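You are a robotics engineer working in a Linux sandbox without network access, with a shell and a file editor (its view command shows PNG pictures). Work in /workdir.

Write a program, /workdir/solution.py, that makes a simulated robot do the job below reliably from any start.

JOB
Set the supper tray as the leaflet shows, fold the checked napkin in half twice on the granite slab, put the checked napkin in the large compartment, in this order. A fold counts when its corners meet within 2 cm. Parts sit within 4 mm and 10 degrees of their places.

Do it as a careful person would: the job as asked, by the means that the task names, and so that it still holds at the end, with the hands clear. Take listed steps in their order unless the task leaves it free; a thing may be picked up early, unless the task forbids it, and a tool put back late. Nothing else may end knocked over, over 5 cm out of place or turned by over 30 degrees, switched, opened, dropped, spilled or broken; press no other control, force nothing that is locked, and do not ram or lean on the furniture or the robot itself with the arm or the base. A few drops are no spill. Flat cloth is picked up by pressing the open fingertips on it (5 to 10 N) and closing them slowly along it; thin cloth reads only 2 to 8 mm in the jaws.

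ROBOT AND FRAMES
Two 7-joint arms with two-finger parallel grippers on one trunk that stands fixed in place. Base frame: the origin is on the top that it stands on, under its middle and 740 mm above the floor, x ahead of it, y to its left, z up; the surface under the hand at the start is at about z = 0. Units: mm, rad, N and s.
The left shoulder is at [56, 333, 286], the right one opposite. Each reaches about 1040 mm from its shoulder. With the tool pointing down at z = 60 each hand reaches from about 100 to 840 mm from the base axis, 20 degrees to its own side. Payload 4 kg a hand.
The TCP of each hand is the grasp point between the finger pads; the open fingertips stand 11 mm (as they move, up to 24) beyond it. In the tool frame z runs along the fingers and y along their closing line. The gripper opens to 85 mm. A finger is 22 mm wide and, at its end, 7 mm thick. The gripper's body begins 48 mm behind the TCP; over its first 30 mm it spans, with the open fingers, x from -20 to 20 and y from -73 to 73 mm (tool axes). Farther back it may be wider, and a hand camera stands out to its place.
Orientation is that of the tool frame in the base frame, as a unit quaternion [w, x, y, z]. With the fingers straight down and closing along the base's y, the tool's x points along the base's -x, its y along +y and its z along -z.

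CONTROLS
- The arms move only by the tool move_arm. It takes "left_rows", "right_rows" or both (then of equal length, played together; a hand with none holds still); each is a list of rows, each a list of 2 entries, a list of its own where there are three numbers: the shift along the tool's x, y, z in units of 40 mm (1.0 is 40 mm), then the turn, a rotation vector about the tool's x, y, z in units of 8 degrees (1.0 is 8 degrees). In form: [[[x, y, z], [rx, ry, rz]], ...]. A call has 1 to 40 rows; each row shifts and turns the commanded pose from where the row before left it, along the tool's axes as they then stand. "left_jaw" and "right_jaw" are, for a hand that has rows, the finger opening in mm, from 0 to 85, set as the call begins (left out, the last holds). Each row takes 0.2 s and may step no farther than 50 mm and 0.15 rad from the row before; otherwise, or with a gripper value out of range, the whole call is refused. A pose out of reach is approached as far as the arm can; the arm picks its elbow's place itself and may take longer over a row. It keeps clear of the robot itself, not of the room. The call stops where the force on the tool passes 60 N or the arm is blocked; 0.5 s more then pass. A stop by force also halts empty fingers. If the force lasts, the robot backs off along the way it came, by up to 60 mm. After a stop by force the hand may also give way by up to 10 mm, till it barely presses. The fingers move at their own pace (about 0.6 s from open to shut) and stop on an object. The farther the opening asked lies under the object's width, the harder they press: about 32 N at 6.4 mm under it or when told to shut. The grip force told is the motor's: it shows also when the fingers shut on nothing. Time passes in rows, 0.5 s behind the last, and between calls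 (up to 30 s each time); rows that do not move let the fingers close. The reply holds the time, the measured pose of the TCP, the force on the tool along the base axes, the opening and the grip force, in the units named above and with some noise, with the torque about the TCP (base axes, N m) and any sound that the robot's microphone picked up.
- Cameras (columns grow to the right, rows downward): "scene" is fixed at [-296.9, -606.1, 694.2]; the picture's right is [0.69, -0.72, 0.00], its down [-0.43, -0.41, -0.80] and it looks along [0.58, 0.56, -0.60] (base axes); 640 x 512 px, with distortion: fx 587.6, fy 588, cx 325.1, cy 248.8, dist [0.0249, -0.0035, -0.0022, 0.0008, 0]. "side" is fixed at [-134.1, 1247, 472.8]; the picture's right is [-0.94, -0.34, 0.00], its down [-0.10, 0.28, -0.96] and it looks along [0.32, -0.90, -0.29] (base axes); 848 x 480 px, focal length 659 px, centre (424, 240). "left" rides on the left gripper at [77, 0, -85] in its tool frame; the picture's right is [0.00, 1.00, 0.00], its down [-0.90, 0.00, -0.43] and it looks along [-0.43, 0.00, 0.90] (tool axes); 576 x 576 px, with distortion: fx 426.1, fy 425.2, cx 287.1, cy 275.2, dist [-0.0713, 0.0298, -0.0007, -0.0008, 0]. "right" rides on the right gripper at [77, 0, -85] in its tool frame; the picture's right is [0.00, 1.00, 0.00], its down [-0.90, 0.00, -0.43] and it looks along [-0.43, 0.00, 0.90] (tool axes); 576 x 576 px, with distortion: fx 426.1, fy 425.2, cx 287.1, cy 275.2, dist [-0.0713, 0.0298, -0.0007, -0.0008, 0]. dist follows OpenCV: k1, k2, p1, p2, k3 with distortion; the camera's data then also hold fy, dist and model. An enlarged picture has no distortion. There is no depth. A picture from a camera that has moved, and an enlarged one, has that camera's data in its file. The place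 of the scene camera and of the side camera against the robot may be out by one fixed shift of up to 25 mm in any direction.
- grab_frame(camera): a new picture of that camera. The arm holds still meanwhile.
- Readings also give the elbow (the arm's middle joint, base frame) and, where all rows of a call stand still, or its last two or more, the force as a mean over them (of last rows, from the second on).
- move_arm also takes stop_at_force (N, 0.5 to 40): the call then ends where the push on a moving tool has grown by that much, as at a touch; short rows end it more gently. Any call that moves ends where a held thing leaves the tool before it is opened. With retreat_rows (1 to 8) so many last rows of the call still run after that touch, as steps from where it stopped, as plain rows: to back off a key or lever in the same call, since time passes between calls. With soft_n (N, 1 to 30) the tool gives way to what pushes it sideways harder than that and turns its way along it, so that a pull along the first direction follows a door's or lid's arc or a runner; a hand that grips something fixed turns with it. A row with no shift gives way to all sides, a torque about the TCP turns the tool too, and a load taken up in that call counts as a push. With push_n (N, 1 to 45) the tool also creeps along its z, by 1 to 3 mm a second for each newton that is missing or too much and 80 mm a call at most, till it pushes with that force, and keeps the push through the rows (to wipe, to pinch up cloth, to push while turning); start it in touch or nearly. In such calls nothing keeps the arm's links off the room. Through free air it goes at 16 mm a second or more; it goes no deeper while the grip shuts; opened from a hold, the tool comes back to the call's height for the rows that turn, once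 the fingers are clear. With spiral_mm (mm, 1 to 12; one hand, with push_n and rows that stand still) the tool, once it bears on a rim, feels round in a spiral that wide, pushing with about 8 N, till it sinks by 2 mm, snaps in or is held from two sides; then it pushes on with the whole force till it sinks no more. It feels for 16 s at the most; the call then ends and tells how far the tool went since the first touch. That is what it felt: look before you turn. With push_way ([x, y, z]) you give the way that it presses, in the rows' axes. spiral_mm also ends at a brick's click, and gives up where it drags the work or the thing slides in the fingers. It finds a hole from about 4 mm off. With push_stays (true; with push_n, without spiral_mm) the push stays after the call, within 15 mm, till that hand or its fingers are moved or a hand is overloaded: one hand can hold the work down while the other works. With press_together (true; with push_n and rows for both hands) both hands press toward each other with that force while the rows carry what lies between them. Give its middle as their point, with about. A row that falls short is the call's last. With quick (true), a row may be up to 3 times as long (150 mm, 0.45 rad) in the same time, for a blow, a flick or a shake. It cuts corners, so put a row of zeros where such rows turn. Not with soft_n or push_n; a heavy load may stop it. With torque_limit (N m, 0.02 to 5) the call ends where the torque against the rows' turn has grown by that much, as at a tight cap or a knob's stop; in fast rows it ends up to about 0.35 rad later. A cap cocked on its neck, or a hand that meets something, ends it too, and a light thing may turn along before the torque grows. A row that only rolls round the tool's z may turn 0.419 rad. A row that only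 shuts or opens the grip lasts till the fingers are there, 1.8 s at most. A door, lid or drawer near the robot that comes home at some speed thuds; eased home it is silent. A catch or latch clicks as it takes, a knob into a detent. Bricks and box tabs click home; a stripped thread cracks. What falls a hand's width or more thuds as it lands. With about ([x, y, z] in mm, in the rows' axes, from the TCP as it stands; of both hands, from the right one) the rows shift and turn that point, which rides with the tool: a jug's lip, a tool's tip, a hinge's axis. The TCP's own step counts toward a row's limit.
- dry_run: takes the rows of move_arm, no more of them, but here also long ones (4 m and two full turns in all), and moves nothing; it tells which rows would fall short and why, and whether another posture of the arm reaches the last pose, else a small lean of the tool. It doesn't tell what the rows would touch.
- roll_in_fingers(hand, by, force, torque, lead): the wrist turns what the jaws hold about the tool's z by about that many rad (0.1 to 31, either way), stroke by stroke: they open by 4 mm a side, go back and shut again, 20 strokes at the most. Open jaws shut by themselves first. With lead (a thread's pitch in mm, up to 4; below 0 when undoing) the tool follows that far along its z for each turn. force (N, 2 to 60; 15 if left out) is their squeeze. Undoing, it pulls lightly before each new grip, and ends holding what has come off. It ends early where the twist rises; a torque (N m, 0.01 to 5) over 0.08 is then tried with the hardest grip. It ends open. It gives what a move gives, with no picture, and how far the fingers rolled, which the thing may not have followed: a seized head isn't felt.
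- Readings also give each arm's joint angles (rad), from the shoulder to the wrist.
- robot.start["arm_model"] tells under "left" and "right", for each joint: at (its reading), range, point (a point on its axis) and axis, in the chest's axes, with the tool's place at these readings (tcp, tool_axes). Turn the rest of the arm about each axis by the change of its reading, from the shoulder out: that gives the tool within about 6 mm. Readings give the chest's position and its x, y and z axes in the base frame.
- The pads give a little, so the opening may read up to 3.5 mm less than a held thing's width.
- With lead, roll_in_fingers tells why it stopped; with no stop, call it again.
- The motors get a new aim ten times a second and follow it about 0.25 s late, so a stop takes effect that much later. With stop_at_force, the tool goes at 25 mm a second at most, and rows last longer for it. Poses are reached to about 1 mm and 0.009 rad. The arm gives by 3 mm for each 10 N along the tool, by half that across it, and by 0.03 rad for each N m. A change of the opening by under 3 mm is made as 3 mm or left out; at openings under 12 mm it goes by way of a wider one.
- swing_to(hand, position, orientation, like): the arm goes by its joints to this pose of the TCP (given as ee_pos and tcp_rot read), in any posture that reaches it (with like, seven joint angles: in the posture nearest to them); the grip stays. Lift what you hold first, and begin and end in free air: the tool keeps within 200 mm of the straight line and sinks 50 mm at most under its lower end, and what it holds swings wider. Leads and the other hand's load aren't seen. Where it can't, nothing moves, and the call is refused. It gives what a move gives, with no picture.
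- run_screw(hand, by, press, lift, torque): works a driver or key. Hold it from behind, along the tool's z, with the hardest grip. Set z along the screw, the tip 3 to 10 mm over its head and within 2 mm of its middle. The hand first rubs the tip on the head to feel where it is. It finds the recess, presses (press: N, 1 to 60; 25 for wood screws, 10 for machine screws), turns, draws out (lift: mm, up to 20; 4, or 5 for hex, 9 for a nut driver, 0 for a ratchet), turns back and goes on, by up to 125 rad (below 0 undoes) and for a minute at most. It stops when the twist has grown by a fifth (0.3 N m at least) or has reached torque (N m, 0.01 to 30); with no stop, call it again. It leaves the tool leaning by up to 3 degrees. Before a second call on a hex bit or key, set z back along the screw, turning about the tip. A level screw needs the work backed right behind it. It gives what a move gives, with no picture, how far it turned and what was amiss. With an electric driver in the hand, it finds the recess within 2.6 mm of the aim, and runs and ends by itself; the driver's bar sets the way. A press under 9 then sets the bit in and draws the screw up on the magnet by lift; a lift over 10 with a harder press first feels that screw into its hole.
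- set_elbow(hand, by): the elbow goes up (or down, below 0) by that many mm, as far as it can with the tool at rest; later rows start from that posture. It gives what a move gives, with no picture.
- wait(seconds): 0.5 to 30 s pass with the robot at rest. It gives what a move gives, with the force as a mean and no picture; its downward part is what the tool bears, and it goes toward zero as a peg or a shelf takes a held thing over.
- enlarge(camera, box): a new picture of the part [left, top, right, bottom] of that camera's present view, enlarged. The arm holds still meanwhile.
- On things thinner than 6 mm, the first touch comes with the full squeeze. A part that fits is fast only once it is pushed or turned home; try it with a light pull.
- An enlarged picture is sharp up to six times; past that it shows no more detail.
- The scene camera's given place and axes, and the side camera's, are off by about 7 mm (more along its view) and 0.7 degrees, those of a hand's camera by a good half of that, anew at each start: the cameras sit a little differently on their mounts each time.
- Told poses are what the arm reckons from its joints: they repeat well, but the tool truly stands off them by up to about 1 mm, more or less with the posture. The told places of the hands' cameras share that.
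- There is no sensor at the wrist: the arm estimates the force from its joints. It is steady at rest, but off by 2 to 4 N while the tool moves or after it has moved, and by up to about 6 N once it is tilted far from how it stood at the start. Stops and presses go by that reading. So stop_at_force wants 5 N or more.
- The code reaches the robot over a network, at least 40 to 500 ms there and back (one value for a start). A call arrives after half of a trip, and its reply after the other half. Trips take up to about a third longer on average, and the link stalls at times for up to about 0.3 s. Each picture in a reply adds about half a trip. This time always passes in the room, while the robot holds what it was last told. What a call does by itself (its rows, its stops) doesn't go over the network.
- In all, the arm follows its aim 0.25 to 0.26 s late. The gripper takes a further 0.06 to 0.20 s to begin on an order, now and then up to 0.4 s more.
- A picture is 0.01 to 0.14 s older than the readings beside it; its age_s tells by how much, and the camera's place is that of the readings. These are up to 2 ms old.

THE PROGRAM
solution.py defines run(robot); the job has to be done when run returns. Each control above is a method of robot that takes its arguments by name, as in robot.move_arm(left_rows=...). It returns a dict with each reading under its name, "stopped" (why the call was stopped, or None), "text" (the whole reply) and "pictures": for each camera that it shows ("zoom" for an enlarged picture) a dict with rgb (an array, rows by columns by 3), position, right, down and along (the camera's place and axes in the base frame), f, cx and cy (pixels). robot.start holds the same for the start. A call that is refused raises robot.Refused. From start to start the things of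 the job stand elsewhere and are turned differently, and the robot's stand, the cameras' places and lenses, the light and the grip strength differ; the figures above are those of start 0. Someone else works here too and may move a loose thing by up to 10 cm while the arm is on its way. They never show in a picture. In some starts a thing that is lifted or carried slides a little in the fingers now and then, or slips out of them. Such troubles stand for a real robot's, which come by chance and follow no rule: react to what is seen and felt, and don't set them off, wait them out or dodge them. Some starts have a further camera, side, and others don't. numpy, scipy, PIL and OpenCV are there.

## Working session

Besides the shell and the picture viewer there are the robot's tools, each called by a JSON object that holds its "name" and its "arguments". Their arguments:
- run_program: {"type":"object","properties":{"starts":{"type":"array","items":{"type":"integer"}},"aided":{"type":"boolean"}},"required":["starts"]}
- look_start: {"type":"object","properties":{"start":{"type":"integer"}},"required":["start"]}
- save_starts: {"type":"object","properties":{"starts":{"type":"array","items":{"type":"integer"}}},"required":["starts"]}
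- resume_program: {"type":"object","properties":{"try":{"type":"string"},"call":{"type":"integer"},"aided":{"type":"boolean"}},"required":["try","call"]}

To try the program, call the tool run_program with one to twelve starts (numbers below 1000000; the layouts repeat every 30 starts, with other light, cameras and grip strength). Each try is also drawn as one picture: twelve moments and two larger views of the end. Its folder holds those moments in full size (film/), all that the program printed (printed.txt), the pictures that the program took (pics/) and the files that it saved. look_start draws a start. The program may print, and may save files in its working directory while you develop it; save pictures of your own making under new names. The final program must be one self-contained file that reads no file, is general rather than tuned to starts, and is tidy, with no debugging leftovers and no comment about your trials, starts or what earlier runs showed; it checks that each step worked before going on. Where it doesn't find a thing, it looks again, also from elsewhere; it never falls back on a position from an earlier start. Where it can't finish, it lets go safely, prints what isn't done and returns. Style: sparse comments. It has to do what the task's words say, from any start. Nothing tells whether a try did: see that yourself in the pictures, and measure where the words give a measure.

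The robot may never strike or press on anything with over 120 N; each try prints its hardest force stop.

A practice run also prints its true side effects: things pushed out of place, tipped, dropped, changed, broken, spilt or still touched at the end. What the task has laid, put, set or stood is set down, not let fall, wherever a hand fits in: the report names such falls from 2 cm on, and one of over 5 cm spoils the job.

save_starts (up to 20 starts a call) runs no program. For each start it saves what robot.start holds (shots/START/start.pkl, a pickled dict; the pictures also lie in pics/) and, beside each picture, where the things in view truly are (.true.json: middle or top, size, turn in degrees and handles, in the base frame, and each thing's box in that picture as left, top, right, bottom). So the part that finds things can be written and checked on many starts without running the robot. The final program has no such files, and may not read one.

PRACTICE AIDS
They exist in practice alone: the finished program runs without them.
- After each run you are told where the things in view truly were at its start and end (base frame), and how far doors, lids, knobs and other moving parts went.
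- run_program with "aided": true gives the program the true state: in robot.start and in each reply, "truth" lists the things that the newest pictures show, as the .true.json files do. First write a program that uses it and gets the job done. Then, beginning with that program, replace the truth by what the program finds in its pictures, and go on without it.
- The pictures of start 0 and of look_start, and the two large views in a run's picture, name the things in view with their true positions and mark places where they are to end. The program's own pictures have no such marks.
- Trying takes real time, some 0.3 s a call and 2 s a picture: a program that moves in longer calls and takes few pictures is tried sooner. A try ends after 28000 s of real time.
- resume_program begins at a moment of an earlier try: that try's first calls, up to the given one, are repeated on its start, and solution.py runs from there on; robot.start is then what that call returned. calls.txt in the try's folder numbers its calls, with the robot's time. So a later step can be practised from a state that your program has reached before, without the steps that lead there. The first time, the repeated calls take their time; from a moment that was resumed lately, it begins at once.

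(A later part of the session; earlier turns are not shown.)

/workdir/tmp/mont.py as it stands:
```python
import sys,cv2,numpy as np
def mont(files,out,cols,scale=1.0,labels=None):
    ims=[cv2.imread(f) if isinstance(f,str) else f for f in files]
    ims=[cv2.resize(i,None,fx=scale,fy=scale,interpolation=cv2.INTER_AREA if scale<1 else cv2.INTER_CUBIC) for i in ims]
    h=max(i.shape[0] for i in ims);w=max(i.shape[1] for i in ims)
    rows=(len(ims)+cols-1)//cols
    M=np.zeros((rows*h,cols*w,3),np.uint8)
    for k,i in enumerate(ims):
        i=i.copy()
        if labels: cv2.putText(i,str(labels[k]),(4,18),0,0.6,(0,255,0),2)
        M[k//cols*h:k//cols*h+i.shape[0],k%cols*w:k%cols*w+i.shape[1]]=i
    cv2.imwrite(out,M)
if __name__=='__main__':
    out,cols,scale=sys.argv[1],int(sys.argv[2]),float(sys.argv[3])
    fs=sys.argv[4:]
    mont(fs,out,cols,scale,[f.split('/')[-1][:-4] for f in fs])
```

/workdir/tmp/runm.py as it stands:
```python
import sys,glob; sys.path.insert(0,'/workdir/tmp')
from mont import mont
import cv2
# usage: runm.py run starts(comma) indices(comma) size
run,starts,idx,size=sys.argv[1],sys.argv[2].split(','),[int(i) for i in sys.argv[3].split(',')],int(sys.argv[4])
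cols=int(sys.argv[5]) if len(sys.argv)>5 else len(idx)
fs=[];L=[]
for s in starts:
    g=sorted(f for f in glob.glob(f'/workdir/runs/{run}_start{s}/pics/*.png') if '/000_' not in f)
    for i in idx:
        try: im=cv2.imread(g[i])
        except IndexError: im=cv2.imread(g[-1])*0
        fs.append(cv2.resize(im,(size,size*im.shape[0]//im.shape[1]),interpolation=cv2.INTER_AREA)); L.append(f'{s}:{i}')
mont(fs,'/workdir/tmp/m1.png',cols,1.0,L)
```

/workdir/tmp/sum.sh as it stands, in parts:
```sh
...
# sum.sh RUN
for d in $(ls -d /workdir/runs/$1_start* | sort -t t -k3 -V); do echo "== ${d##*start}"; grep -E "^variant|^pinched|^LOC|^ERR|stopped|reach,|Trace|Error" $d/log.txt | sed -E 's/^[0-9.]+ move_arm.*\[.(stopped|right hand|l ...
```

{"name": "run_program", "arguments": {"starts": [1801,1831,1861,1891,1921,1951,1981,2011,2041,2071,2101,2131], "aided": true}}

```text
start 1801: the program ran to its end; ended at 112 s after 46 calls; force stops 0; side effects: none; picture: runs/013_start1801/film.png
truly, at the start (base frame, mm): soup cup middle [119.0, -215.0, 34.0], turned -61.0 degrees; soup cup cover middle [304.0, -238.0, 17.0], turned -103.0 degrees; salt pot middle [503.0, -54.0, 27.0], turned 155.0 degrees; pepper pot middle [505.0, -152.0, 27.0], turned -71.0 degrees; relish dish middle [434.0, -202.0, 16.0], turned -82.0 degrees; beech soup spoon middle [233.0, -122.0, 7.0], turned -121.0 degrees; checked napkin middle [371.0, -806.0, 8.0], its own corners [[209.0, -634.0, 9.0], [202.0, -958.0, 9.0], [525.0, -972.0, 9.0], [532.0, -648.0, 9.0]], 100% lying open; granite slab top [371.0, -806.0, 8.0], turned -91.0 degrees; large compartment top [301.0, -404.0, 6.0], turned -91.0 degrees; supper tray middle [357.0, -435.0, 9.0], turned -91.0 degrees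; empanada middle [340.0, 60.0, 23.0], turned -97.0 degrees; empanada middle [422.0, 59.0, 23.0], turned -88.0 degrees; walnut board middle [340.0, 60.0, 6.0], turned -91.0 degrees; empanada middle [258.0, 61.0, 23.0], turned -86.0 degrees; leaflet middle [646.0, -390.0, 133.0], turned -91.0 degrees; white pizza box inner wall middle [352.0, 198.0, 2.0], turned to 0.0 degrees (shut 90.0, open 0.0)
truly, at the end (base frame, mm): soup cup middle [119.0, -215.0, 34.0], turned -61.0 degrees; soup cup cover middle [304.0, -238.0, 17.0], turned -103.0 degrees; salt pot middle [503.0, -54.0, 27.0], turned 155.0 degrees; pepper pot middle [505.0, -152.0, 27.0], turned -71.0 degrees; relish dish middle [434.0, -202.0, 16.0], turned -82.0 degrees; beech soup spoon middle [233.0, -122.0, 7.0], turned -121.0 degrees; checked napkin middle [298.0, -748.0, 18.0], its own corners [[206.0, -671.0, 9.0], [286.0, -754.0, 10.0], [296.0, -768.0, 32.0], [351.0, -688.0, 38.0]], 24% lying open; granite slab top [371.0, -806.0, 8.0], turned -91.0 degrees; large compartment top [301.0, -404.0, 6.0], turned -91.0 degrees; supper tray middle [357.0, -435.0, 9.0], turned -91.0 degrees; empanada middle [340.0, 60.0, 23.0], turned -97.0 degrees; empanada middle [422.0, 59.0, 23.0], turned -88.0 degrees; walnut board middle [340.0, 60.0, 6.0], turned -91.0 degrees; leaflet middle [646.0, -390.0, 133.0], turned -91.0 degrees; empanada middle [258.0, 61.0, 23.0], turned -86.0 degrees; white pizza box inner wall middle [352.0, 198.0, 2.0], turned to 0.0 degrees (shut 90.0, open 0.0)
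truly, parts that move: white pizza box inner wall turns from 90 (shut) to 0 (open) degrees: 0 at the start, 0 to 0 on the way, 0 at the end; white pizza box wall top turns from 90 (shut) to 0 (open) degrees: -0 at the start, -0 to -0 on the way, -0 at the end; white pizza box front wall turns from 90 (shut) to 0 (open) degrees: -0 at the start, -0 to -0 on the way, -0 at the end

start 1831: the program ran to its end; ended at 45 s after 21 calls; force stops 0; side effects: none; picture: runs/013_start1831/film.png
truly, at the start (base frame, mm): soup cup middle [119.0, -215.0, 34.0], turned -61.0 degrees; soup cup cover middle [304.0, -238.0, 17.0], turned -103.0 degrees; salt pot middle [503.0, -54.0, 27.0], turned 155.0 degrees; pepper pot middle [505.0, -152.0, 27.0], turned -71.0 degrees; relish dish middle [434.0, -202.0, 16.0], turned -82.0 degrees; beech soup spoon middle [233.0, -122.0, 7.0], turned -121.0 degrees; checked napkin middle [371.0, -806.0, 8.0], its own corners [[209.0, -634.0, 9.0], [202.0, -958.0, 9.0], [525.0, -972.0, 9.0], [532.0, -648.0, 9.0]], 100% lying open; granite slab top [371.0, -806.0, 8.0], turned -91.0 degrees; large compartment top [301.0, -404.0, 6.0], turned -91.0 degrees; empanada middle [422.0, 59.0, 23.0], turned -88.0 degrees; empanada middle [340.0, 60.0, 23.0], turned -97.0 degrees; walnut board middle [340.0, 60.0, 6.0], turned -91.0 degrees; empanada middle [258.0, 61.0, 23.0], turned -86.0 degrees; supper tray middle [357.0, -435.0, 9.0], turned -91.0 degrees; leaflet middle [646.0, -390.0, 133.0], turned -91.0 degrees; white pizza box inner wall middle [352.0, 198.0, 2.0], turned to 0.0 degrees (shut 90.0, open 0.0)
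truly, at the end (base frame, mm): soup cup middle [119.0, -215.0, 34.0], turned -61.0 degrees; soup cup cover middle [304.0, -238.0, 17.0], turned -103.0 degrees; salt pot middle [503.0, -54.0, 27.0], turned 155.0 degrees; pepper pot middle [505.0, -152.0, 27.0], turned -71.0 degrees; relish dish middle [434.0, -202.0, 16.0], turned -82.0 degrees; beech soup spoon middle [233.0, -122.0, 7.0], turned -121.0 degrees; checked napkin middle [358.0, -742.0, 13.0], its own corners [[197.0, -645.0, 9.0], [248.0, -753.0, 18.0], [471.0, -805.0, 20.0], [520.0, -660.0, 9.0]], 51% lying open; granite slab top [371.0, -806.0, 8.0], turned -91.0 degrees; large compartment top [301.0, -404.0, 6.0], turned -91.0 degrees; empanada middle [422.0, 59.0, 23.0], turned -88.0 degrees; empanada middle [340.0, 60.0, 23.0], turned -97.0 degrees; walnut board middle [340.0, 60.0, 6.0], turned -91.0 degrees; empanada middle [258.0, 61.0, 23.0], turned -86.0 degrees; white pizza box inner wall middle [352.0, 198.0, 2.0], turned to 0.0 degrees (shut 90.0, open 0.0); white pizza box wall top middle [352.0, 225.0, 2.0], turned to -0.0 degrees (shut 90.0, open 0.0); white pizza box front wall middle [353.0, 252.0, 2.0], turned to -0.0 degrees (shut 90.0, open 0.0)
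truly, parts that move: white pizza box inner wall turns from 90 (shut) to 0 (open) degrees: 0 at the start, 0 to 0 on the way, 0 at the end; white pizza box wall top turns from 90 (shut) to 0 (open) degrees: -0 at the start, -0 to -0 on the way, -0 at the end; white pizza box front wall turns from 90 (shut) to 0 (open) degrees: -0 at the start, -0 to -0 on the way, -0 at the end

start 1861: the program ran to its end; ended at 41 s after 21 calls; force stops 0; side effects: none; picture: runs/013_start1861/film.png
truly, at the start (base frame, mm): soup cup middle [119.0, -215.0, 34.0], turned -61.0 degrees; soup cup cover middle [304.0, -238.0, 17.0], turned -103.0 degrees; salt pot middle [503.0, -54.0, 27.0], turned 155.0 degrees; pepper pot middle [505.0, -152.0, 27.0], turned -71.0 degrees; relish dish middle [434.0, -202.0, 16.0], turned -82.0 degrees; beech soup spoon middle [233.0, -122.0, 7.0], turned -121.0 degrees; checked napkin middle [371.0, -806.0, 8.0], its own corners [[209.0, -634.0, 9.0], [202.0, -958.0, 9.0], [525.0, -972.0, 9.0], [532.0, -648.0, 9.0]], 100% lying open; granite slab top [371.0, -806.0, 8.0], turned -91.0 degrees; large compartment top [301.0, -404.0, 6.0], turned -91.0 degrees; leaflet middle [646.0, -390.0, 133.0], turned -91.0 degrees; supper tray middle [357.0, -435.0, 9.0], turned -91.0 degrees; empanada middle [422.0, 59.0, 23.0], turned -88.0 degrees; empanada middle [340.0, 60.0, 23.0], turned -97.0 degrees; walnut board middle [340.0, 60.0, 6.0], turned -91.0 degrees; empanada middle [258.0, 61.0, 23.0], turned -86.0 degrees; white pizza box right front ear middle [468.0, 249.0, 2.0], turned to -0.0 degrees (shut 90.0, open 0.0)
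truly, at the end (base frame, mm): soup cup middle [119.0, -215.0, 34.0], turned -61.0 degrees; soup cup cover middle [304.0, -238.0, 17.0], turned -103.0 degrees; salt pot middle [503.0, -54.0, 27.0], turned 155.0 degrees; pepper pot middle [505.0, -152.0, 27.0], turned -71.0 degrees; relish dish middle [434.0, -202.0, 16.0], turned -82.0 degrees; beech soup spoon middle [233.0, -122.0, 7.0], turned -121.0 degrees; checked napkin middle [356.0, -739.0, 15.0], its own corners [[192.0, -653.0, 9.0], [226.0, -731.0, 16.0], [501.0, -783.0, 9.0], [515.0, -658.0, 9.0]], 47% lying open; granite slab top [371.0, -806.0, 8.0], turned -91.0 degrees; large compartment top [301.0, -404.0, 6.0], turned -91.0 degrees; empanada middle [422.0, 59.0, 23.0], turned -88.0 degrees; empanada middle [340.0, 60.0, 23.0], turned -97.0 degrees; walnut board middle [340.0, 60.0, 6.0], turned -91.0 degrees; leaflet middle [646.0, -390.0, 133.0], turned -91.0 degrees; empanada middle [258.0, 61.0, 23.0], turned -86.0 degrees; supper tray middle [357.0, -435.0, 9.0], turned -91.0 degrees; white pizza box right front ear middle [468.0, 249.0, 2.0], turned to -0.0 degrees (shut 90.0, open 0.0)
truly, parts that move: white pizza box right front ear turns from 90 (shut) to 0 (open) degrees: -0 at the start, -0 to -0 on the way, -0 at the end; white pizza box inner wall turns from 90 (shut) to 0 (open) degrees: 0 at the start, 0 to 0 on the way, 0 at the end

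start 1891: the program crashed; ended at 28 s after 14 calls; force stops 0; side effects: none; picture: runs/013_start1891/film.png
truly, at the start (base frame, mm): soup cup middle [119.0, -215.0, 34.0], turned -61.0 degrees; soup cup cover middle [304.0, -238.0, 17.0], turned -103.0 degrees; salt pot middle [503.0, -54.0, 27.0], turned 155.0 degrees; pepper pot middle [505.0, -152.0, 27.0], turned -71.0 degrees; relish dish middle [434.0, -202.0, 16.0], turned -82.0 degrees; beech soup spoon middle [233.0, -122.0, 7.0], turned -121.0 degrees; checked napkin middle [371.0, -806.0, 8.0], its own corners [[209.0, -634.0, 9.0], [202.0, -958.0, 9.0], [525.0, -972.0, 9.0], [532.0, -648.0, 9.0]], 100% lying open; granite slab top [371.0, -806.0, 8.0], turned -91.0 degrees; large compartment top [301.0, -404.0, 6.0], turned -91.0 degrees; empanada middle [340.0, 60.0, 23.0], turned -97.0 degrees; empanada middle [422.0, 59.0, 23.0], turned -88.0 degrees; walnut board middle [340.0, 60.0, 6.0], turned -91.0 degrees; empanada middle [258.0, 61.0, 23.0], turned -86.0 degrees; supper tray middle [357.0, -435.0, 9.0], turned -91.0 degrees; white pizza box inner wall middle [352.0, 198.0, 2.0], turned to 0.0 degrees (shut 90.0, open 0.0); leaflet middle [646.0, -390.0, 133.0], turned -91.0 degrees
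truly, at the end (base frame, mm): soup cup middle [119.0, -215.0, 34.0], turned -61.0 degrees; soup cup cover middle [304.0, -238.0, 17.0], turned -103.0 degrees; salt pot middle [503.0, -54.0, 27.0], turned 155.0 degrees; pepper pot middle [505.0, -152.0, 27.0], turned -71.0 degrees; relish dish middle [434.0, -202.0, 16.0], turned -82.0 degrees; beech soup spoon middle [233.0, -122.0, 7.0], turned -121.0 degrees; checked napkin middle [360.0, -821.0, 9.0], its own corners [[196.0, -653.0, 9.0], [208.0, -975.0, 9.0], [507.0, -987.0, 9.0], [520.0, -664.0, 9.0]], 100% lying open; granite slab top [371.0, -806.0, 8.0], turned -91.0 degrees; large compartment top [301.0, -404.0, 6.0], turned -91.0 degrees; empanada middle [340.0, 60.0, 23.0], turned -97.0 degrees; empanada middle [422.0, 59.0, 23.0], turned -88.0 degrees; walnut board middle [340.0, 60.0, 6.0], turned -91.0 degrees; empanada middle [258.0, 61.0, 23.0], turned -86.0 degrees; white pizza box inner wall middle [352.0, 198.0, 2.0], turned to 0.0 degrees (shut 90.0, open 0.0); white pizza box wall top middle [352.0, 225.0, 2.0], turned to -0.0 degrees (shut 90.0, open 0.0); white pizza box right front ear middle [468.0, 249.0, 2.0], turned to -0.0 degrees (shut 90.0, open 0.0)
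truly, parts that move: white pizza box inner wall turns from 90 (shut) to 0 (open) degrees: 0 at the start, 0 to 0 on the way, 0 at the end; white pizza box wall top turns from 90 (shut) to 0 (open) degrees: -0 at the start, -0 to -0 on the way, -0 at the end; white pizza box right front ear turns from 90 (shut) to 0 (open) degrees: -0 at the start, -0 to -0 on the way, -0 at the end
Traceback (most recent call last):
  File "solution.py", line 456, in run
    if not fold(H, F2, 323, a2, jaw2, in2, phi2, 25, 1, 0, ((base - K3) @ u)*0.5, -((base - K3) @ v)*0.5, z=10.5, target=lambda: (own(H)[1] + own(H)[0])/2): return
           ~~~~^^^^^^^^^^^^^^^^^^^^^^^^^^^^^^^^^^^^^^^^^^^^^^^^^^^^^^^^^^^^^^^^^^^^^^^^^^^^^^^^^^^^^^^^^^^^^^^^^^^^^^^^^^^^^^^^^^^^^^^^^^^^^^^^^^^^^^^^^^^^
  File "solution.py", line 418, in fold
    goto(H, W, jaw=jaw, safe=130)
    ~~~~^^^^^^^^^^^^^^^^^^^^^^^^^
  File "solution.py", line 252, in goto
    H.swing(first, q)
    ~~~~~~~^^^^^^^^^^
  File "solution.py", line 206, in swing
    orientation=[w, x, y, z], like=q.tolist())
                                   ^^^^^^^^
AttributeError: 'NoneType' object has no attribute 'tolist'

start 1921: the program ran to its end; ended at 94 s after 45 calls; force stops 0; side effects: none; picture: runs/013_start1921/film.png
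truly, at the start (base frame, mm): soup cup middle [119.0, -215.0, 34.0], turned -61.0 degrees; soup cup cover middle [304.0, -238.0, 17.0], turned -103.0 degrees; salt pot middle [503.0, -54.0, 27.0], turned 155.0 degrees; pepper pot middle [505.0, -152.0, 27.0], turned -71.0 degrees; relish dish middle [434.0, -202.0, 16.0], turned -82.0 degrees; beech soup spoon middle [233.0, -122.0, 7.0], turned -121.0 degrees; checked napkin middle [371.0, -806.0, 8.0], its own corners [[209.0, -634.0, 9.0], [202.0, -958.0, 9.0], [525.0, -972.0, 9.0], [532.0, -648.0, 9.0]], 100% lying open; granite slab top [371.0, -806.0, 8.0], turned -91.0 degrees; large compartment top [301.0, -404.0, 6.0], turned -91.0 degrees; leaflet middle [646.0, -390.0, 133.0], turned -91.0 degrees; empanada middle [422.0, 59.0, 23.0], turned -88.0 degrees; supper tray middle [357.0, -435.0, 9.0], turned -91.0 degrees; empanada middle [340.0, 60.0, 23.0], turned -97.0 degrees; walnut board middle [340.0, 60.0, 6.0], turned -91.0 degrees; empanada middle [258.0, 61.0, 23.0], turned -86.0 degrees; white pizza box right front ear middle [468.0, 249.0, 2.0], turned to -0.0 degrees (shut 90.0, open 0.0)
truly, at the end (base frame, mm): soup cup middle [119.0, -215.0, 34.0], turned -61.0 degrees; soup cup cover middle [304.0, -238.0, 17.0], turned -103.0 degrees; salt pot middle [503.0, -54.0, 27.0], turned 155.0 degrees; pepper pot middle [505.0, -152.0, 27.0], turned -71.0 degrees; relish dish middle [434.0, -202.0, 16.0], turned -82.0 degrees; beech soup spoon middle [233.0, -122.0, 7.0], turned -121.0 degrees; checked napkin middle [331.0, -733.0, 15.0], its own corners [[242.0, -653.0, 9.0], [248.0, -663.0, 10.0], [322.0, -652.0, 9.0], [339.0, -661.0, 11.0]], 26% lying open; granite slab top [371.0, -806.0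, 8.0], turned -91.0 degrees; large compartment top [301.0, -404.0, 6.0], turned -91.0 degrees; supper tray middle [357.0, -435.0, 9.0], turned -91.0 degrees; empanada middle [422.0, 59.0, 23.0], turned -88.0 degrees; leaflet middle [646.0, -390.0, 133.0], turned -91.0 degrees; empanada middle [340.0, 60.0, 23.0], turned -97.0 degrees; walnut board middle [340.0, 60.0, 6.0], turned -91.0 degrees; empanada middle [258.0, 61.0, 23.0], turned -86.0 degrees; white pizza box right front ear middle [468.0, 249.0, 2.0], turned to -0.0 degrees (shut 90.0, open 0.0)
truly, parts that move: white pizza box right front ear turns from 90 (shut) to 0 (open) degrees: -0 at the start, -0 to -0 on the way, -0 at the end; white pizza box inner wall turns from 90 (shut) to 0 (open) degrees: 0 at the start, 0 to 0 on the way, 0 at the end

start 1951: the program ran to its end; ended at 91 s after 47 calls; force stops 0; side effects: none; picture: runs/013_start1951/film.png
truly, at the start (base frame, mm): soup cup middle [119.0, -215.0, 34.0], turned -61.0 degrees; soup cup cover middle [304.0, -238.0, 17.0], turned -103.0 degrees; salt pot middle [503.0, -54.0, 27.0], turned 155.0 degrees; pepper pot middle [505.0, -152.0, 27.0], turned -71.0 degrees; relish dish middle [434.0, -202.0, 16.0], turned -82.0 degrees; beech soup spoon middle [233.0, -122.0, 7.0], turned -121.0 degrees; checked napkin middle [371.0, -806.0, 8.0], its own corners [[209.0, -634.0, 9.0], [202.0, -958.0, 9.0], [525.0, -972.0, 9.0], [532.0, -648.0, 9.0]], 100% lying open; granite slab top [371.0, -806.0, 8.0], turned -91.0 degrees; large compartment top [301.0, -404.0, 6.0], turned -91.0 degrees; supper tray middle [357.0, -435.0, 9.0], turned -91.0 degrees; leaflet middle [646.0, -390.0, 133.0], turned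 -91.0 degrees; empanada middle [422.0, 59.0, 23.0], turned -88.0 degrees; empanada middle [340.0, 60.0, 23.0], turned -97.0 degrees; walnut board middle [340.0, 60.0, 6.0], turned -91.0 degrees; empanada middle [258.0, 61.0, 23.0], turned -86.0 degrees; white pizza box inner wall middle [352.0, 198.0, 2.0], turned to 0.0 degrees (shut 90.0, open 0.0)
truly, at the end (base frame, mm): soup cup middle [119.0, -215.0, 34.0], turned -61.0 degrees; soup cup cover middle [304.0, -238.0, 17.0], turned -103.0 degrees; salt pot middle [503.0, -54.0, 27.0], turned 155.0 degrees; pepper pot middle [505.0, -152.0, 27.0], turned -71.0 degrees; relish dish middle [434.0, -202.0, 16.0], turned -82.0 degrees; beech soup spoon middle [233.0, -122.0, 7.0], turned -121.0 degrees; checked napkin middle [312.0, -376.0, 25.0], its own corners [[277.0, -380.0, 7.0], [326.0, -427.0, 9.0], [248.0, -384.0, 7.0], [260.0, -331.0, 7.0]], 18% lying open; granite slab top [371.0, -806.0, 8.0], turned -91.0 degrees; large compartment top [301.0, -404.0, 6.0], turned -91.0 degrees; supper tray middle [357.0, -435.0, 9.0], turned -91.0 degrees; empanada middle [422.0, 59.0, 23.0], turned -88.0 degrees; leaflet middle [646.0, -390.0, 133.0], turned -91.0 degrees; empanada middle [340.0, 60.0, 23.0], turned -97.0 degrees; walnut board middle [340.0, 60.0, 6.0], turned -91.0 degrees; empanada middle [258.0, 61.0, 23.0], turned -86.0 degrees; white pizza box inner wall middle [352.0, 198.0, 2.0], turned to 0.0 degrees (shut 90.0, open 0.0)
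truly, parts that move: white pizza box inner wall turns from 90 (shut) to 0 (open) degrees: 0 at the start, 0 to 0 on the way, 0 at the end; white pizza box right front ear turns from 90 (shut) to 0 (open) degrees: -0 at the start, -0 to -0 on the way, -0 at the end

start 1981: the program ran to its end; ended at 86 s after 43 calls; force stops 0; side effects: none; picture: runs/013_start1981/film.png
truly, at the start (base frame, mm): soup cup middle [119.0, -215.0, 34.0], turned -61.0 degrees; soup cup cover middle [304.0, -238.0, 17.0], turned -103.0 degrees; salt pot middle [503.0, -54.0, 27.0], turned 155.0 degrees; pepper pot middle [505.0, -152.0, 27.0], turned -71.0 degrees; relish dish middle [434.0, -202.0, 16.0], turned -82.0 degrees; beech soup spoon middle [233.0, -122.0, 7.0], turned -121.0 degrees; checked napkin middle [371.0, -806.0, 8.0], its own corners [[209.0, -634.0, 9.0], [202.0, -958.0, 9.0], [525.0, -972.0, 9.0], [532.0, -648.0, 9.0]], 100% lying open; granite slab top [371.0, -806.0, 8.0], turned -91.0 degrees; large compartment top [301.0, -404.0, 6.0], turned -91.0 degrees; leaflet middle [646.0, -390.0, 133.0], turned -91.0 degrees; supper tray middle [357.0, -435.0, 9.0], turned -91.0 degrees; empanada middle [422.0, 59.0, 23.0], turned -88.0 degrees; empanada middle [340.0, 60.0, 23.0], turned -97.0 degrees; walnut board middle [340.0, 60.0, 6.0], turned -91.0 degrees; empanada middle [258.0, 61.0, 23.0], turned -86.0 degrees; white pizza box right front ear middle [468.0, 249.0, 2.0], turned to -0.0 degrees (shut 90.0, open 0.0)
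truly, at the end (base frame, mm): soup cup middle [119.0, -215.0, 34.0], turned -61.0 degrees; soup cup cover middle [304.0, -238.0, 17.0], turned -103.0 degrees; salt pot middle [503.0, -54.0, 27.0], turned 155.0 degrees; pepper pot middle [505.0, -152.0, 27.0], turned -71.0 degrees; relish dish middle [434.0, -202.0, 16.0], turned -82.0 degrees; beech soup spoon middle [233.0, -122.0, 7.0], turned -121.0 degrees; checked napkin middle [292.0, -525.0, 21.0], its own corners [[166.0, -626.0, 9.0], [267.0, -629.0, 10.0], [294.0, -548.0, 28.0], [330.0, -370.0, 7.0]], 36% lying open; granite slab top [371.0, -806.0, 8.0], turned -91.0 degrees; large compartment top [301.0, -404.0, 6.0], turned -91.0 degrees; supper tray middle [357.0, -435.0, 9.0], turned -91.0 degrees; empanada middle [422.0, 59.0, 23.0], turned -88.0 degrees; leaflet middle [646.0, -390.0, 133.0], turned -91.0 degrees; empanada middle [340.0, 60.0, 23.0], turned -97.0 degrees; walnut board middle [340.0, 60.0, 6.0], turned -91.0 degrees; empanada middle [258.0, 61.0, 23.0], turned -86.0 degrees; white pizza box right front ear middle [468.0, 249.0, 2.0], turned to -0.0 degrees (shut 90.0, open 0.0)
truly, parts that move: white pizza box right front ear turns from 90 (shut) to 0 (open) degrees: -0 at the start, -0 to -0 on the way, -0 at the end; white pizza box inner wall turns from 90 (shut) to 0 (open) degrees: 0 at the start, 0 to 0 on the way, 0 at the end

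start 2011: the program ran to its end; ended at 47 s after 20 calls; force stops 0; side effects: none; picture: runs/013_start2011/film.png
truly, at the start (base frame, mm): soup cup middle [119.0, -215.0, 34.0], turned -61.0 degrees; soup cup cover middle [304.0, -238.0, 17.0], turned -103.0 degrees; salt pot middle [503.0, -54.0, 27.0], turned 155.0 degrees; pepper pot middle [505.0, -152.0, 27.0], turned -71.0 degrees; relish dish middle [434.0, -202.0, 16.0], turned -82.0 degrees; beech soup spoon middle [233.0, -122.0, 7.0], turned -121.0 degrees; checked napkin middle [371.0, -806.0, 8.0], its own corners [[209.0, -634.0, 9.0], [202.0, -958.0, 9.0], [525.0, -972.0, 9.0], [532.0, -648.0, 9.0]], 100% lying open; granite slab top [371.0, -806.0, 8.0], turned -91.0 degrees; large compartment top [301.0, -404.0, 6.0], turned -91.0 degrees; empanada middle [422.0, 59.0, 23.0], turned -88.0 degrees; empanada middle [340.0, 60.0, 23.0], turned -97.0 degrees; supper tray middle [357.0, -435.0, 9.0], turned -91.0 degrees; walnut board middle [340.0, 60.0, 6.0], turned -91.0 degrees; leaflet middle [646.0, -390.0, 133.0], turned -91.0 degrees; empanada middle [258.0, 61.0, 23.0], turned -86.0 degrees; white pizza box inner wall middle [352.0, 198.0, 2.0], turned to 0.0 degrees (shut 90.0, open 0.0)
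truly, at the end (base frame, mm): soup cup middle [119.0, -215.0, 34.0], turned -61.0 degrees; soup cup cover middle [304.0, -238.0, 17.0], turned -103.0 degrees; salt pot middle [503.0, -54.0, 27.0], turned 155.0 degrees; pepper pot middle [505.0, -152.0, 27.0], turned -71.0 degrees; relish dish middle [434.0, -202.0, 16.0], turned -82.0 degrees; beech soup spoon middle [233.0, -122.0, 7.0], turned -121.0 degrees; checked napkin middle [357.0, -749.0, 11.0], its own corners [[194.0, -656.0, 9.0], [212.0, -743.0, 23.0], [473.0, -815.0, 25.0], [518.0, -667.0, 9.0]], 51% lying open; granite slab top [371.0, -806.0, 8.0], turned -91.0 degrees; large compartment top [301.0, -404.0, 6.0], turned -91.0 degrees; empanada middle [422.0, 59.0, 23.0], turned -88.0 degrees; empanada middle [340.0, 60.0, 23.0], turned -97.0 degrees; walnut board middle [340.0, 60.0, 6.0], turned -91.0 degrees; empanada middle [258.0, 61.0, 23.0], turned -86.0 degrees; white pizza box inner wall middle [352.0, 198.0, 2.0], turned to 0.0 degrees (shut 90.0, open 0.0); white pizza box wall top middle [352.0, 225.0, 2.0], turned to -0.0 degrees (shut 90.0, open 0.0); white pizza box front wall middle [353.0, 252.0, 2.0], turned to -0.0 degrees (shut 90.0, open 0.0)
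truly, parts that move: white pizza box inner wall turns from 90 (shut) to 0 (open) degrees: 0 at the start, 0 to 0 on the way, 0 at the end; white pizza box wall top turns from 90 (shut) to 0 (open) degrees: -0 at the start, -0 to -0 on the way, -0 at the end; white pizza box front wall turns from 90 (shut) to 0 (open) degrees: -0 at the start, -0 to -0 on the way, -0 at the end

start 2041: the program ran to its end; ended at 54 s after 21 calls; force stops 0; side effects: none; picture: runs/013_start2041/film.png
truly, at the start (base frame, mm): soup cup middle [119.0, -215.0, 34.0], turned -61.0 degrees; soup cup cover middle [304.0, -238.0, 17.0], turned -103.0 degrees; salt pot middle [503.0, -54.0, 27.0], turned 155.0 degrees; pepper pot middle [505.0, -152.0, 27.0], turned -71.0 degrees; relish dish middle [434.0, -202.0, 16.0], turned -82.0 degrees; beech soup spoon middle [233.0, -122.0, 7.0], turned -121.0 degrees; checked napkin middle [371.0, -806.0, 8.0], its own corners [[209.0, -634.0, 9.0], [202.0, -958.0, 9.0], [525.0, -972.0, 9.0], [532.0, -648.0, 9.0]], 100% lying open; granite slab top [371.0, -806.0, 8.0], turned -91.0 degrees; large compartment top [301.0, -404.0, 6.0], turned -91.0 degrees; empanada middle [422.0, 59.0, 23.0], turned -88.0 degrees; empanada middle [340.0, 60.0, 23.0], turned -97.0 degrees; walnut board middle [340.0, 60.0, 6.0], turned -91.0 degrees; empanada middle [258.0, 61.0, 23.0], turned -86.0 degrees; supper tray middle [357.0, -435.0, 9.0], turned -91.0 degrees; white pizza box inner wall middle [352.0, 198.0, 2.0], turned to 0.0 degrees (shut 90.0, open 0.0); white pizza box wall top middle [352.0, 225.0, 2.0], turned to -0.0 degrees (shut 90.0, open 0.0)
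truly, at the end (base frame, mm): soup cup middle [119.0, -215.0, 34.0], turned -61.0 degrees; soup cup cover middle [304.0, -238.0, 17.0], turned -103.0 degrees; salt pot middle [503.0, -54.0, 27.0], turned 155.0 degrees; pepper pot middle [505.0, -152.0, 27.0], turned -71.0 degrees; relish dish middle [434.0, -202.0, 16.0], turned -82.0 degrees; beech soup spoon middle [233.0, -122.0, 7.0], turned -121.0 degrees; checked napkin middle [361.0, -735.0, 12.0], its own corners [[199.0, -644.0, 9.0], [225.0, -651.0, 10.0], [511.0, -740.0, 10.0], [522.0, -657.0, 9.0]], 51% lying open; granite slab top [371.0, -806.0, 8.0], turned -91.0 degrees; large compartment top [301.0, -404.0, 6.0], turned -91.0 degrees; empanada middle [422.0, 59.0, 23.0], turned -88.0 degrees; empanada middle [340.0, 60.0, 23.0], turned -97.0 degrees; walnut board middle [340.0, 60.0, 6.0], turned -91.0 degrees; empanada middle [258.0, 61.0, 23.0], turned -86.0 degrees; white pizza box inner wall middle [352.0, 198.0, 2.0], turned to 0.0 degrees (shut 90.0, open 0.0); white pizza box wall top middle [352.0, 225.0, 2.0], turned to -0.0 degrees (shut 90.0, open 0.0); white pizza box front wall middle [353.0, 252.0, 2.0], turned to -0.0 degrees (shut 90.0, open 0.0)
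truly, parts that move: white pizza box inner wall turns from 90 (shut) to 0 (open) degrees: 0 at the start, 0 to 0 on the way, 0 at the end; white pizza box wall top turns from 90 (shut) to 0 (open) degrees: -0 at the start, -0 to -0 on the way, -0 at the end; white pizza box front wall turns from 90 (shut) to 0 (open) degrees: -0 at the start, -0 to -0 on the way, -0 at the end

start 2071: the program ran to its end; ended at 96 s after 45 calls; force stops 0; side effects: none; picture: runs/013_start2071/film.png
truly, at the start (base frame, mm): soup cup middle [119.0, -215.0, 34.0], turned -61.0 degrees; soup cup cover middle [304.0, -238.0, 17.0], turned -103.0 degrees; salt pot middle [503.0, -54.0, 27.0], turned 155.0 degrees; pepper pot middle [505.0, -152.0, 27.0], turned -71.0 degrees; relish dish middle [434.0, -202.0, 16.0], turned -82.0 degrees; beech soup spoon middle [233.0, -122.0, 7.0], turned -121.0 degrees; checked napkin middle [371.0, -806.0, 8.0], its own corners [[209.0, -634.0, 9.0], [202.0, -958.0, 9.0], [525.0, -972.0, 9.0], [532.0, -648.0, 9.0]], 100% lying open; granite slab top [371.0, -806.0, 8.0], turned -91.0 degrees; large compartment top [301.0, -404.0, 6.0], turned -91.0 degrees; empanada middle [340.0, 60.0, 23.0], turned -97.0 degrees; empanada middle [422.0, 59.0, 23.0], turned -88.0 degrees; walnut board middle [340.0, 60.0, 6.0], turned -91.0 degrees; empanada middle [258.0, 61.0, 23.0], turned -86.0 degrees; white pizza box inner wall middle [352.0, 198.0, 2.0], turned to 0.0 degrees (shut 90.0, open 0.0); white pizza box wall top middle [352.0, 225.0, 2.0], turned to -0.0 degrees (shut 90.0, open 0.0); supper tray middle [357.0, -435.0, 9.0], turned -91.0 degrees
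truly, at the end (base frame, mm): soup cup middle [119.0, -215.0, 34.0], turned -61.0 degrees; soup cup cover middle [304.0, -238.0, 17.0], turned -103.0 degrees; salt pot middle [503.0, -54.0, 27.0], turned 155.0 degrees; pepper pot middle [505.0, -152.0, 27.0], turned -71.0 degrees; relish dish middle [434.0, -202.0, 16.0], turned -82.0 degrees; beech soup spoon middle [233.0, -122.0, 7.0], turned -121.0 degrees; checked napkin middle [282.0, -753.0, 19.0], its own corners [[183.0, -653.0, 9.0], [237.0, -778.0, 12.0], [311.0, -772.0, 22.0], [364.0, -701.0, 18.0]], 28% lying open; granite slab top [371.0, -806.0, 8.0], turned -91.0 degrees; large compartment top [301.0, -404.0, 6.0], turned -91.0 degrees; empanada middle [422.0, 59.0, 23.0], turned -88.0 degrees; empanada middle [340.0, 60.0, 23.0], turned -97.0 degrees; walnut board middle [340.0, 60.0, 6.0], turned -91.0 degrees; empanada middle [258.0, 61.0, 23.0], turned -86.0 degrees; supper tray middle [357.0, -435.0, 9.0], turned -91.0 degrees; leaflet middle [646.0, -390.0, 133.0], turned -91.0 degrees; white pizza box inner wall middle [352.0, 198.0, 2.0], turned to 0.0 degrees (shut 90.0, open 0.0)
truly, parts that move: white pizza box inner wall turns from 90 (shut) to 0 (open) degrees: 0 at the start, 0 to 0 on the way, 0 at the end; white pizza box wall top turns from 90 (shut) to 0 (open) degrees: -0 at the start, -0 to -0 on the way, -0 at the end; white pizza box front wall turns from 90 (shut) to 0 (open) degrees: -0 at the start, -0 to -0 on the way, -0 at the end

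start 2101: the program ran to its end; ended at 85 s after 43 calls; force stops 0; side effects: none; picture: runs/013_start2101/film.png
truly, at the start (base frame, mm): soup cup middle [119.0, -215.0, 34.0], turned -61.0 degrees; soup cup cover middle [304.0, -238.0, 17.0], turned -103.0 degrees; salt pot middle [503.0, -54.0, 27.0], turned 155.0 degrees; pepper pot middle [505.0, -152.0, 27.0], turned -71.0 degrees; relish dish middle [434.0, -202.0, 16.0], turned -82.0 degrees; beech soup spoon middle [233.0, -122.0, 7.0], turned -121.0 degrees; checked napkin middle [371.0, -806.0, 8.0], its own corners [[209.0, -634.0, 9.0], [202.0, -958.0, 9.0], [525.0, -972.0, 9.0], [532.0, -648.0, 9.0]], 100% lying open; granite slab top [371.0, -806.0, 8.0], turned -91.0 degrees; large compartment top [301.0, -404.0, 6.0], turned -91.0 degrees; empanada middle [340.0, 60.0, 23.0], turned -97.0 degrees; empanada middle [422.0, 59.0, 23.0], turned -88.0 degrees; walnut board middle [340.0, 60.0, 6.0], turned -91.0 degrees; empanada middle [258.0, 61.0, 23.0], turned -86.0 degrees; supper tray middle [357.0, -435.0, 9.0], turned -91.0 degrees; leaflet middle [646.0, -390.0, 133.0], turned -91.0 degrees; white pizza box inner wall middle [352.0, 198.0, 2.0], turned to 0.0 degrees (shut 90.0, open 0.0)
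truly, at the end (base frame, mm): soup cup middle [119.0, -215.0, 34.0], turned -61.0 degrees; soup cup cover middle [304.0, -238.0, 17.0], turned -103.0 degrees; salt pot middle [503.0, -54.0, 27.0], turned 155.0 degrees; pepper pot middle [505.0, -152.0, 27.0], turned -71.0 degrees; relish dish middle [434.0, -202.0, 16.0], turned -82.0 degrees; beech soup spoon middle [233.0, -122.0, 7.0], turned -121.0 degrees; checked napkin middle [323.0, -493.0, 20.0], its own corners [[267.0, -594.0, 10.0], [277.0, -596.0, 16.0], [282.0, -512.0, 15.0], [391.0, -355.0, 12.0]], 37% lying open; granite slab top [371.0, -806.0, 8.0], turned -91.0 degrees; large compartment top [301.0, -404.0, 6.0], turned -91.0 degrees; empanada middle [340.0, 60.0, 23.0], turned -97.0 degrees; empanada middle [422.0, 59.0, 23.0], turned -88.0 degrees; walnut board middle [340.0, 60.0, 6.0], turned -91.0 degrees; supper tray middle [357.0, -435.0, 9.0], turned -91.0 degrees; empanada middle [258.0, 61.0, 23.0], turned -86.0 degrees; leaflet middle [646.0, -390.0, 133.0], turned -91.0 degrees; white pizza box inner wall middle [352.0, 198.0, 2.0], turned to 0.0 degrees (shut 90.0, open 0.0)
truly, parts that move: white pizza box inner wall turns from 90 (shut) to 0 (open) degrees: 0 at the start, 0 to 0 on the way, 0 at the end; white pizza box wall top turns from 90 (shut) to 0 (open) degrees: -0 at the start, -0 to -0 on the way, -0 at the end; white pizza box front wall turns from 90 (shut) to 0 (open) degrees: -0 at the start, -0 to -0 on the way, -0 at the end

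start 2131: the program ran to its end; ended at 99 s after 46 calls; force stops 0; side effects: none; picture: runs/013_start2131/film.png
truly, at the start (base frame, mm): soup cup middle [119.0, -215.0, 34.0], turned -61.0 degrees; soup cup cover middle [304.0, -238.0, 17.0], turned -103.0 degrees; salt pot middle [503.0, -54.0, 27.0], turned 155.0 degrees; pepper pot middle [505.0, -152.0, 27.0], turned -71.0 degrees; relish dish middle [434.0, -202.0, 16.0], turned -82.0 degrees; beech soup spoon middle [233.0, -122.0, 7.0], turned -121.0 degrees; checked napkin middle [371.0, -806.0, 8.0], its own corners [[209.0, -634.0, 9.0], [202.0, -958.0, 9.0], [525.0, -972.0, 9.0], [532.0, -648.0, 9.0]], 100% lying open; granite slab top [371.0, -806.0, 8.0], turned -91.0 degrees; large compartment top [301.0, -404.0, 6.0], turned -91.0 degrees; supper tray middle [357.0, -435.0, 9.0], turned -91.0 degrees; empanada middle [422.0, 59.0, 23.0], turned -88.0 degrees; leaflet middle [646.0, -390.0, 133.0], turned -91.0 degrees; empanada middle [340.0, 60.0, 23.0], turned -97.0 degrees; walnut board middle [340.0, 60.0, 6.0], turned -91.0 degrees; empanada middle [258.0, 61.0, 23.0], turned -86.0 degrees; white pizza box inner wall middle [352.0, 198.0, 2.0], turned to 0.0 degrees (shut 90.0, open 0.0)
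truly, at the end (base frame, mm): soup cup middle [119.0, -215.0, 34.0], turned -61.0 degrees; soup cup cover middle [304.0, -238.0, 17.0], turned -103.0 degrees; salt pot middle [503.0, -54.0, 27.0], turned 155.0 degrees; pepper pot middle [505.0, -152.0, 27.0], turned -71.0 degrees; relish dish middle [434.0, -202.0, 16.0], turned -82.0 degrees; beech soup spoon middle [233.0, -122.0, 7.0], turned -121.0 degrees; checked napkin middle [307.0, -464.0, 18.0], its own corners [[184.0, -524.0, 23.0], [281.0, -501.0, 14.0], [259.0, -531.0, 25.0], [310.0, -343.0, 7.0]], 27% lying open; granite slab top [371.0, -806.0, 8.0], turned -91.0 degrees; large compartment top [301.0, -404.0, 6.0], turned -91.0 degrees; supper tray middle [357.0, -435.0, 9.0], turned -91.0 degrees; empanada middle [422.0, 59.0, 23.0], turned -88.0 degrees; leaflet middle [646.0, -390.0, 133.0], turned -91.0 degrees; empanada middle [340.0, 60.0, 23.0], turned -97.0 degrees; walnut board middle [340.0, 60.0, 6.0], turned -91.0 degrees; empanada middle [258.0, 61.0, 23.0], turned -86.0 degrees; white pizza box inner wall middle [352.0, 198.0, 2.0], turned to 0.0 degrees (shut 90.0, open 0.0)
truly, parts that move: white pizza box inner wall turns from 90 (shut) to 0 (open) degrees: 0 at the start, 0 to 0 on the way, 0 at the end; white pizza box right front ear turns from 90 (shut) to 0 (open) degrees: -0 at the start, -0 to -0 on the way, -0 at the end
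```

```bash
cd /workdir; for s in 1801 1831 1861 1891 1921 1951 1981 2011 2041 2071 2101 2131; do echo "== $s"; grep -E "^variant|^pinched|^LOC (one|two sp|held|end|miss)|stopped" runs/013_start$s/log.txt | sed -E 's/^[0-9.]+ move_arm.*\[.(stopped|right hand|left hand)/\1/; s/\[\[.*\]\]//' | cut -c1-100 | tr '\n' ';' ; echo; done; python tmp/runm.py 013 1801,1831,1861,1921,1951,1981,2041,2101 0,1,2 250 6
```

```text
== 1801
variant 36 24 75 | 35 0 44 28;pinched 1.9;LOC held  44.0 0.51 K1-K3 [ 62 -97] K2-K4 [ -31 -118];LOC one  33.0 0.51 K1-K3 [ 62 -92] K2-K4 [ -31 -118];pinched 4.1;LOC held  44.0 0.24 K1-K3 [ 13 -26] K2-K4 [   9 -148];LOC two spread 149  top 43.0 open 0.24 centre [298.0, -748.0, 18.0];variant T 0;pinched 0.0;LOC end spread 149  top 43.0 open 0.24 centre [298.0, -748.0, 18.0];
== 1831
variant 44 26 75 | 55 10 44 28;pinched 2.0;LOC held  36.0 0.51 K1-K3 [  63 -102] K2-K4 [ -43 -146];LOC one  34.0 0.51 K1-K3 [  56 -105] K2-K4 [ -43 -146];pinched 0.0;LOC missed;
== 1861
variant 30 20 75 | 81 0 44 28;pinched 1.7;LOC held  40.0 0.46 K1-K3 [ 30 -71] K2-K4 [ -10 -126];LOC one  39.0 0.47 K1-K3 [ 37 -76] K2-K4 [  -9 -125];pinched 0.0;LOC missed;
== 1891
variant 50 29 75 | 35 0 56 34;pinched 6.6;stopped in row 6 (right hand): the held thing left the tool; the commanded pose is now the measured ;LOC held  20.0 1.0 K1-K3 [  26 -321] K2-K4 [   1 -323];LOC one  20.0 1.0 K1-K3 [  26 -321] K2-K4 [   1 -323];
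== 1921
variant 36 18 75 | 55 10 56 34;pinched 2.0;LOC held  33.0 0.52 K1-K3 [ 17 -74] K2-K4 [-11   9];LOC one  26.0 0.53 K1-K3 [ 2 -9] K2-K4 [-11   9];pinched 8.8;LOC held  56.0 0.26 K1-K3 [ -8 -76] K2-K4 [  5 -90];LOC two spread 93  top 58.0 open 0.26 centre [306.0, -732.0, 15.0];variant T 0;pinched 0.0;LOC end spread 97  top 57.0 open 0.26 centre [331.0, -733.0, 15.0];
== 1951
variant 44 13 75 | 81 0 56 34;pinched 2.1;LOC held  40.0 0.5 K1-K3 [ 16 -74] K2-K4 [ -5 -23];LOC one  38.0 0.51 K1-K3 [  3 -12] K2-K4 [ -5 -23];pinched 3.5;LOC held  55.0 0.27 K1-K3 [  41 -112] K2-K4 [  44 -163];LOC two spread 166  top 57.0 open 0.28 centre [305.0, -745.0, 16.0];variant T 1;pinched 5.6;LOC end spread 117  top 59.0 open 0.18 centre [312.0, -376.0, 25.0];
== 1981
variant 36 24 82 | 35 0 44 28;pinched 6.4;LOC held  39.0 0.48 K1-K3 [ 30 -96] K2-K4 [-20 -77];LOC one  34.0 0.49 K1-K3 [ 29 -96] K2-K4 [-20 -77];pinched 2.8;LOC held  51.0 0.27 K1-K3 [ 35 -92] K2-K4 [  93 -180];LOC two spread 204  top 49.0 open 0.27 centre [286.0, -742.0, 18.0];variant T 2;pinched 2.0;LOC end spread 304  top 61.0 open 0.36 centre [292.0, -525.0, 21.0];
== 2011
variant 44 26 82 | 55 10 44 28;pinched 2.1;LOC held  37.0 0.51 K1-K3 [ 26 -96] K2-K4 [ -38 -149];LOC one  27.0 0.51 K1-K3 [ 22 -86] K2-K4 [ -38 -149];pinched 0.0;LOC missed;
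== 2041
variant 30 20 82 | 81 0 44 28;pinched 3.1;LOC held  39.0 0.5 K1-K3 [ 60 -85] K2-K4 [ -8 -84];LOC one  38.0 0.51 K1-K3 [27 -6] K2-K4 [ -8 -84];pinched 0.0;LOC missed;
== 2071
variant 50 29 82 | 35 0 56 34;pinched 6.0;LOC held  35.0 0.51 K1-K3 [  37 -117] K2-K4 [ -16 -119];LOC one  34.0 0.53 K1-K3 [  45 -128] K2-K4 [ -16 -120];pinched 3.2;LOC held  56.0 0.27 K1-K3 [-12 -74] K2-K4 [  33 -183];LOC two spread 187  top 54.0 open 0.28 centre [282.0, -753.0, 19.0];variant T 1;pinched 0.0;LOC end spread 187  top 54.0 open 0.28 centre [282.0, -753.0, 19.0];
== 2101
variant 36 18 82 | 55 10 56 34;pinched 1.9;LOC held  33.0 0.53 K1-K3 [ 19 -78] K2-K4 [-10   9];LOC one  26.0 0.54 K1-K3 [  2 -10] K2-K4 [-9  9];pinched 10.9;LOC held  42.0 0.33 K1-K3 [-13 -57] K2-K4 [   8 -246];LOC two spread 246  top 40.0 open 0.33 centre [327.0, -726.0, 14.0];variant T 2;pinched 4.5;LOC end spread 269  top 47.0 open 0.37 centre [323.0, -493.0, 20.0];
== 2131
variant 44 13 82 | 81 0 56 34;pinched 2.0;LOC held  36.0 0.51 K1-K3 [ 54 -91] K2-K4 [ -7 -11];LOC one  34.0 0.51 K1-K3 [ 66 -83] K2-K4 [ -7 -11];pinched 3.1;LOC held  46.0 0.28 K1-K3 [-19 -44] K2-K4 [  56 -145];LOC two spread 153  top 45.0 open 0.28 centre [306.0, -763.0, 16.0];variant T 3;pinched 4.7;LOC end spread 221  top 56.0 open 0.27 centre [307.0, -464.0, 18.0];
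```

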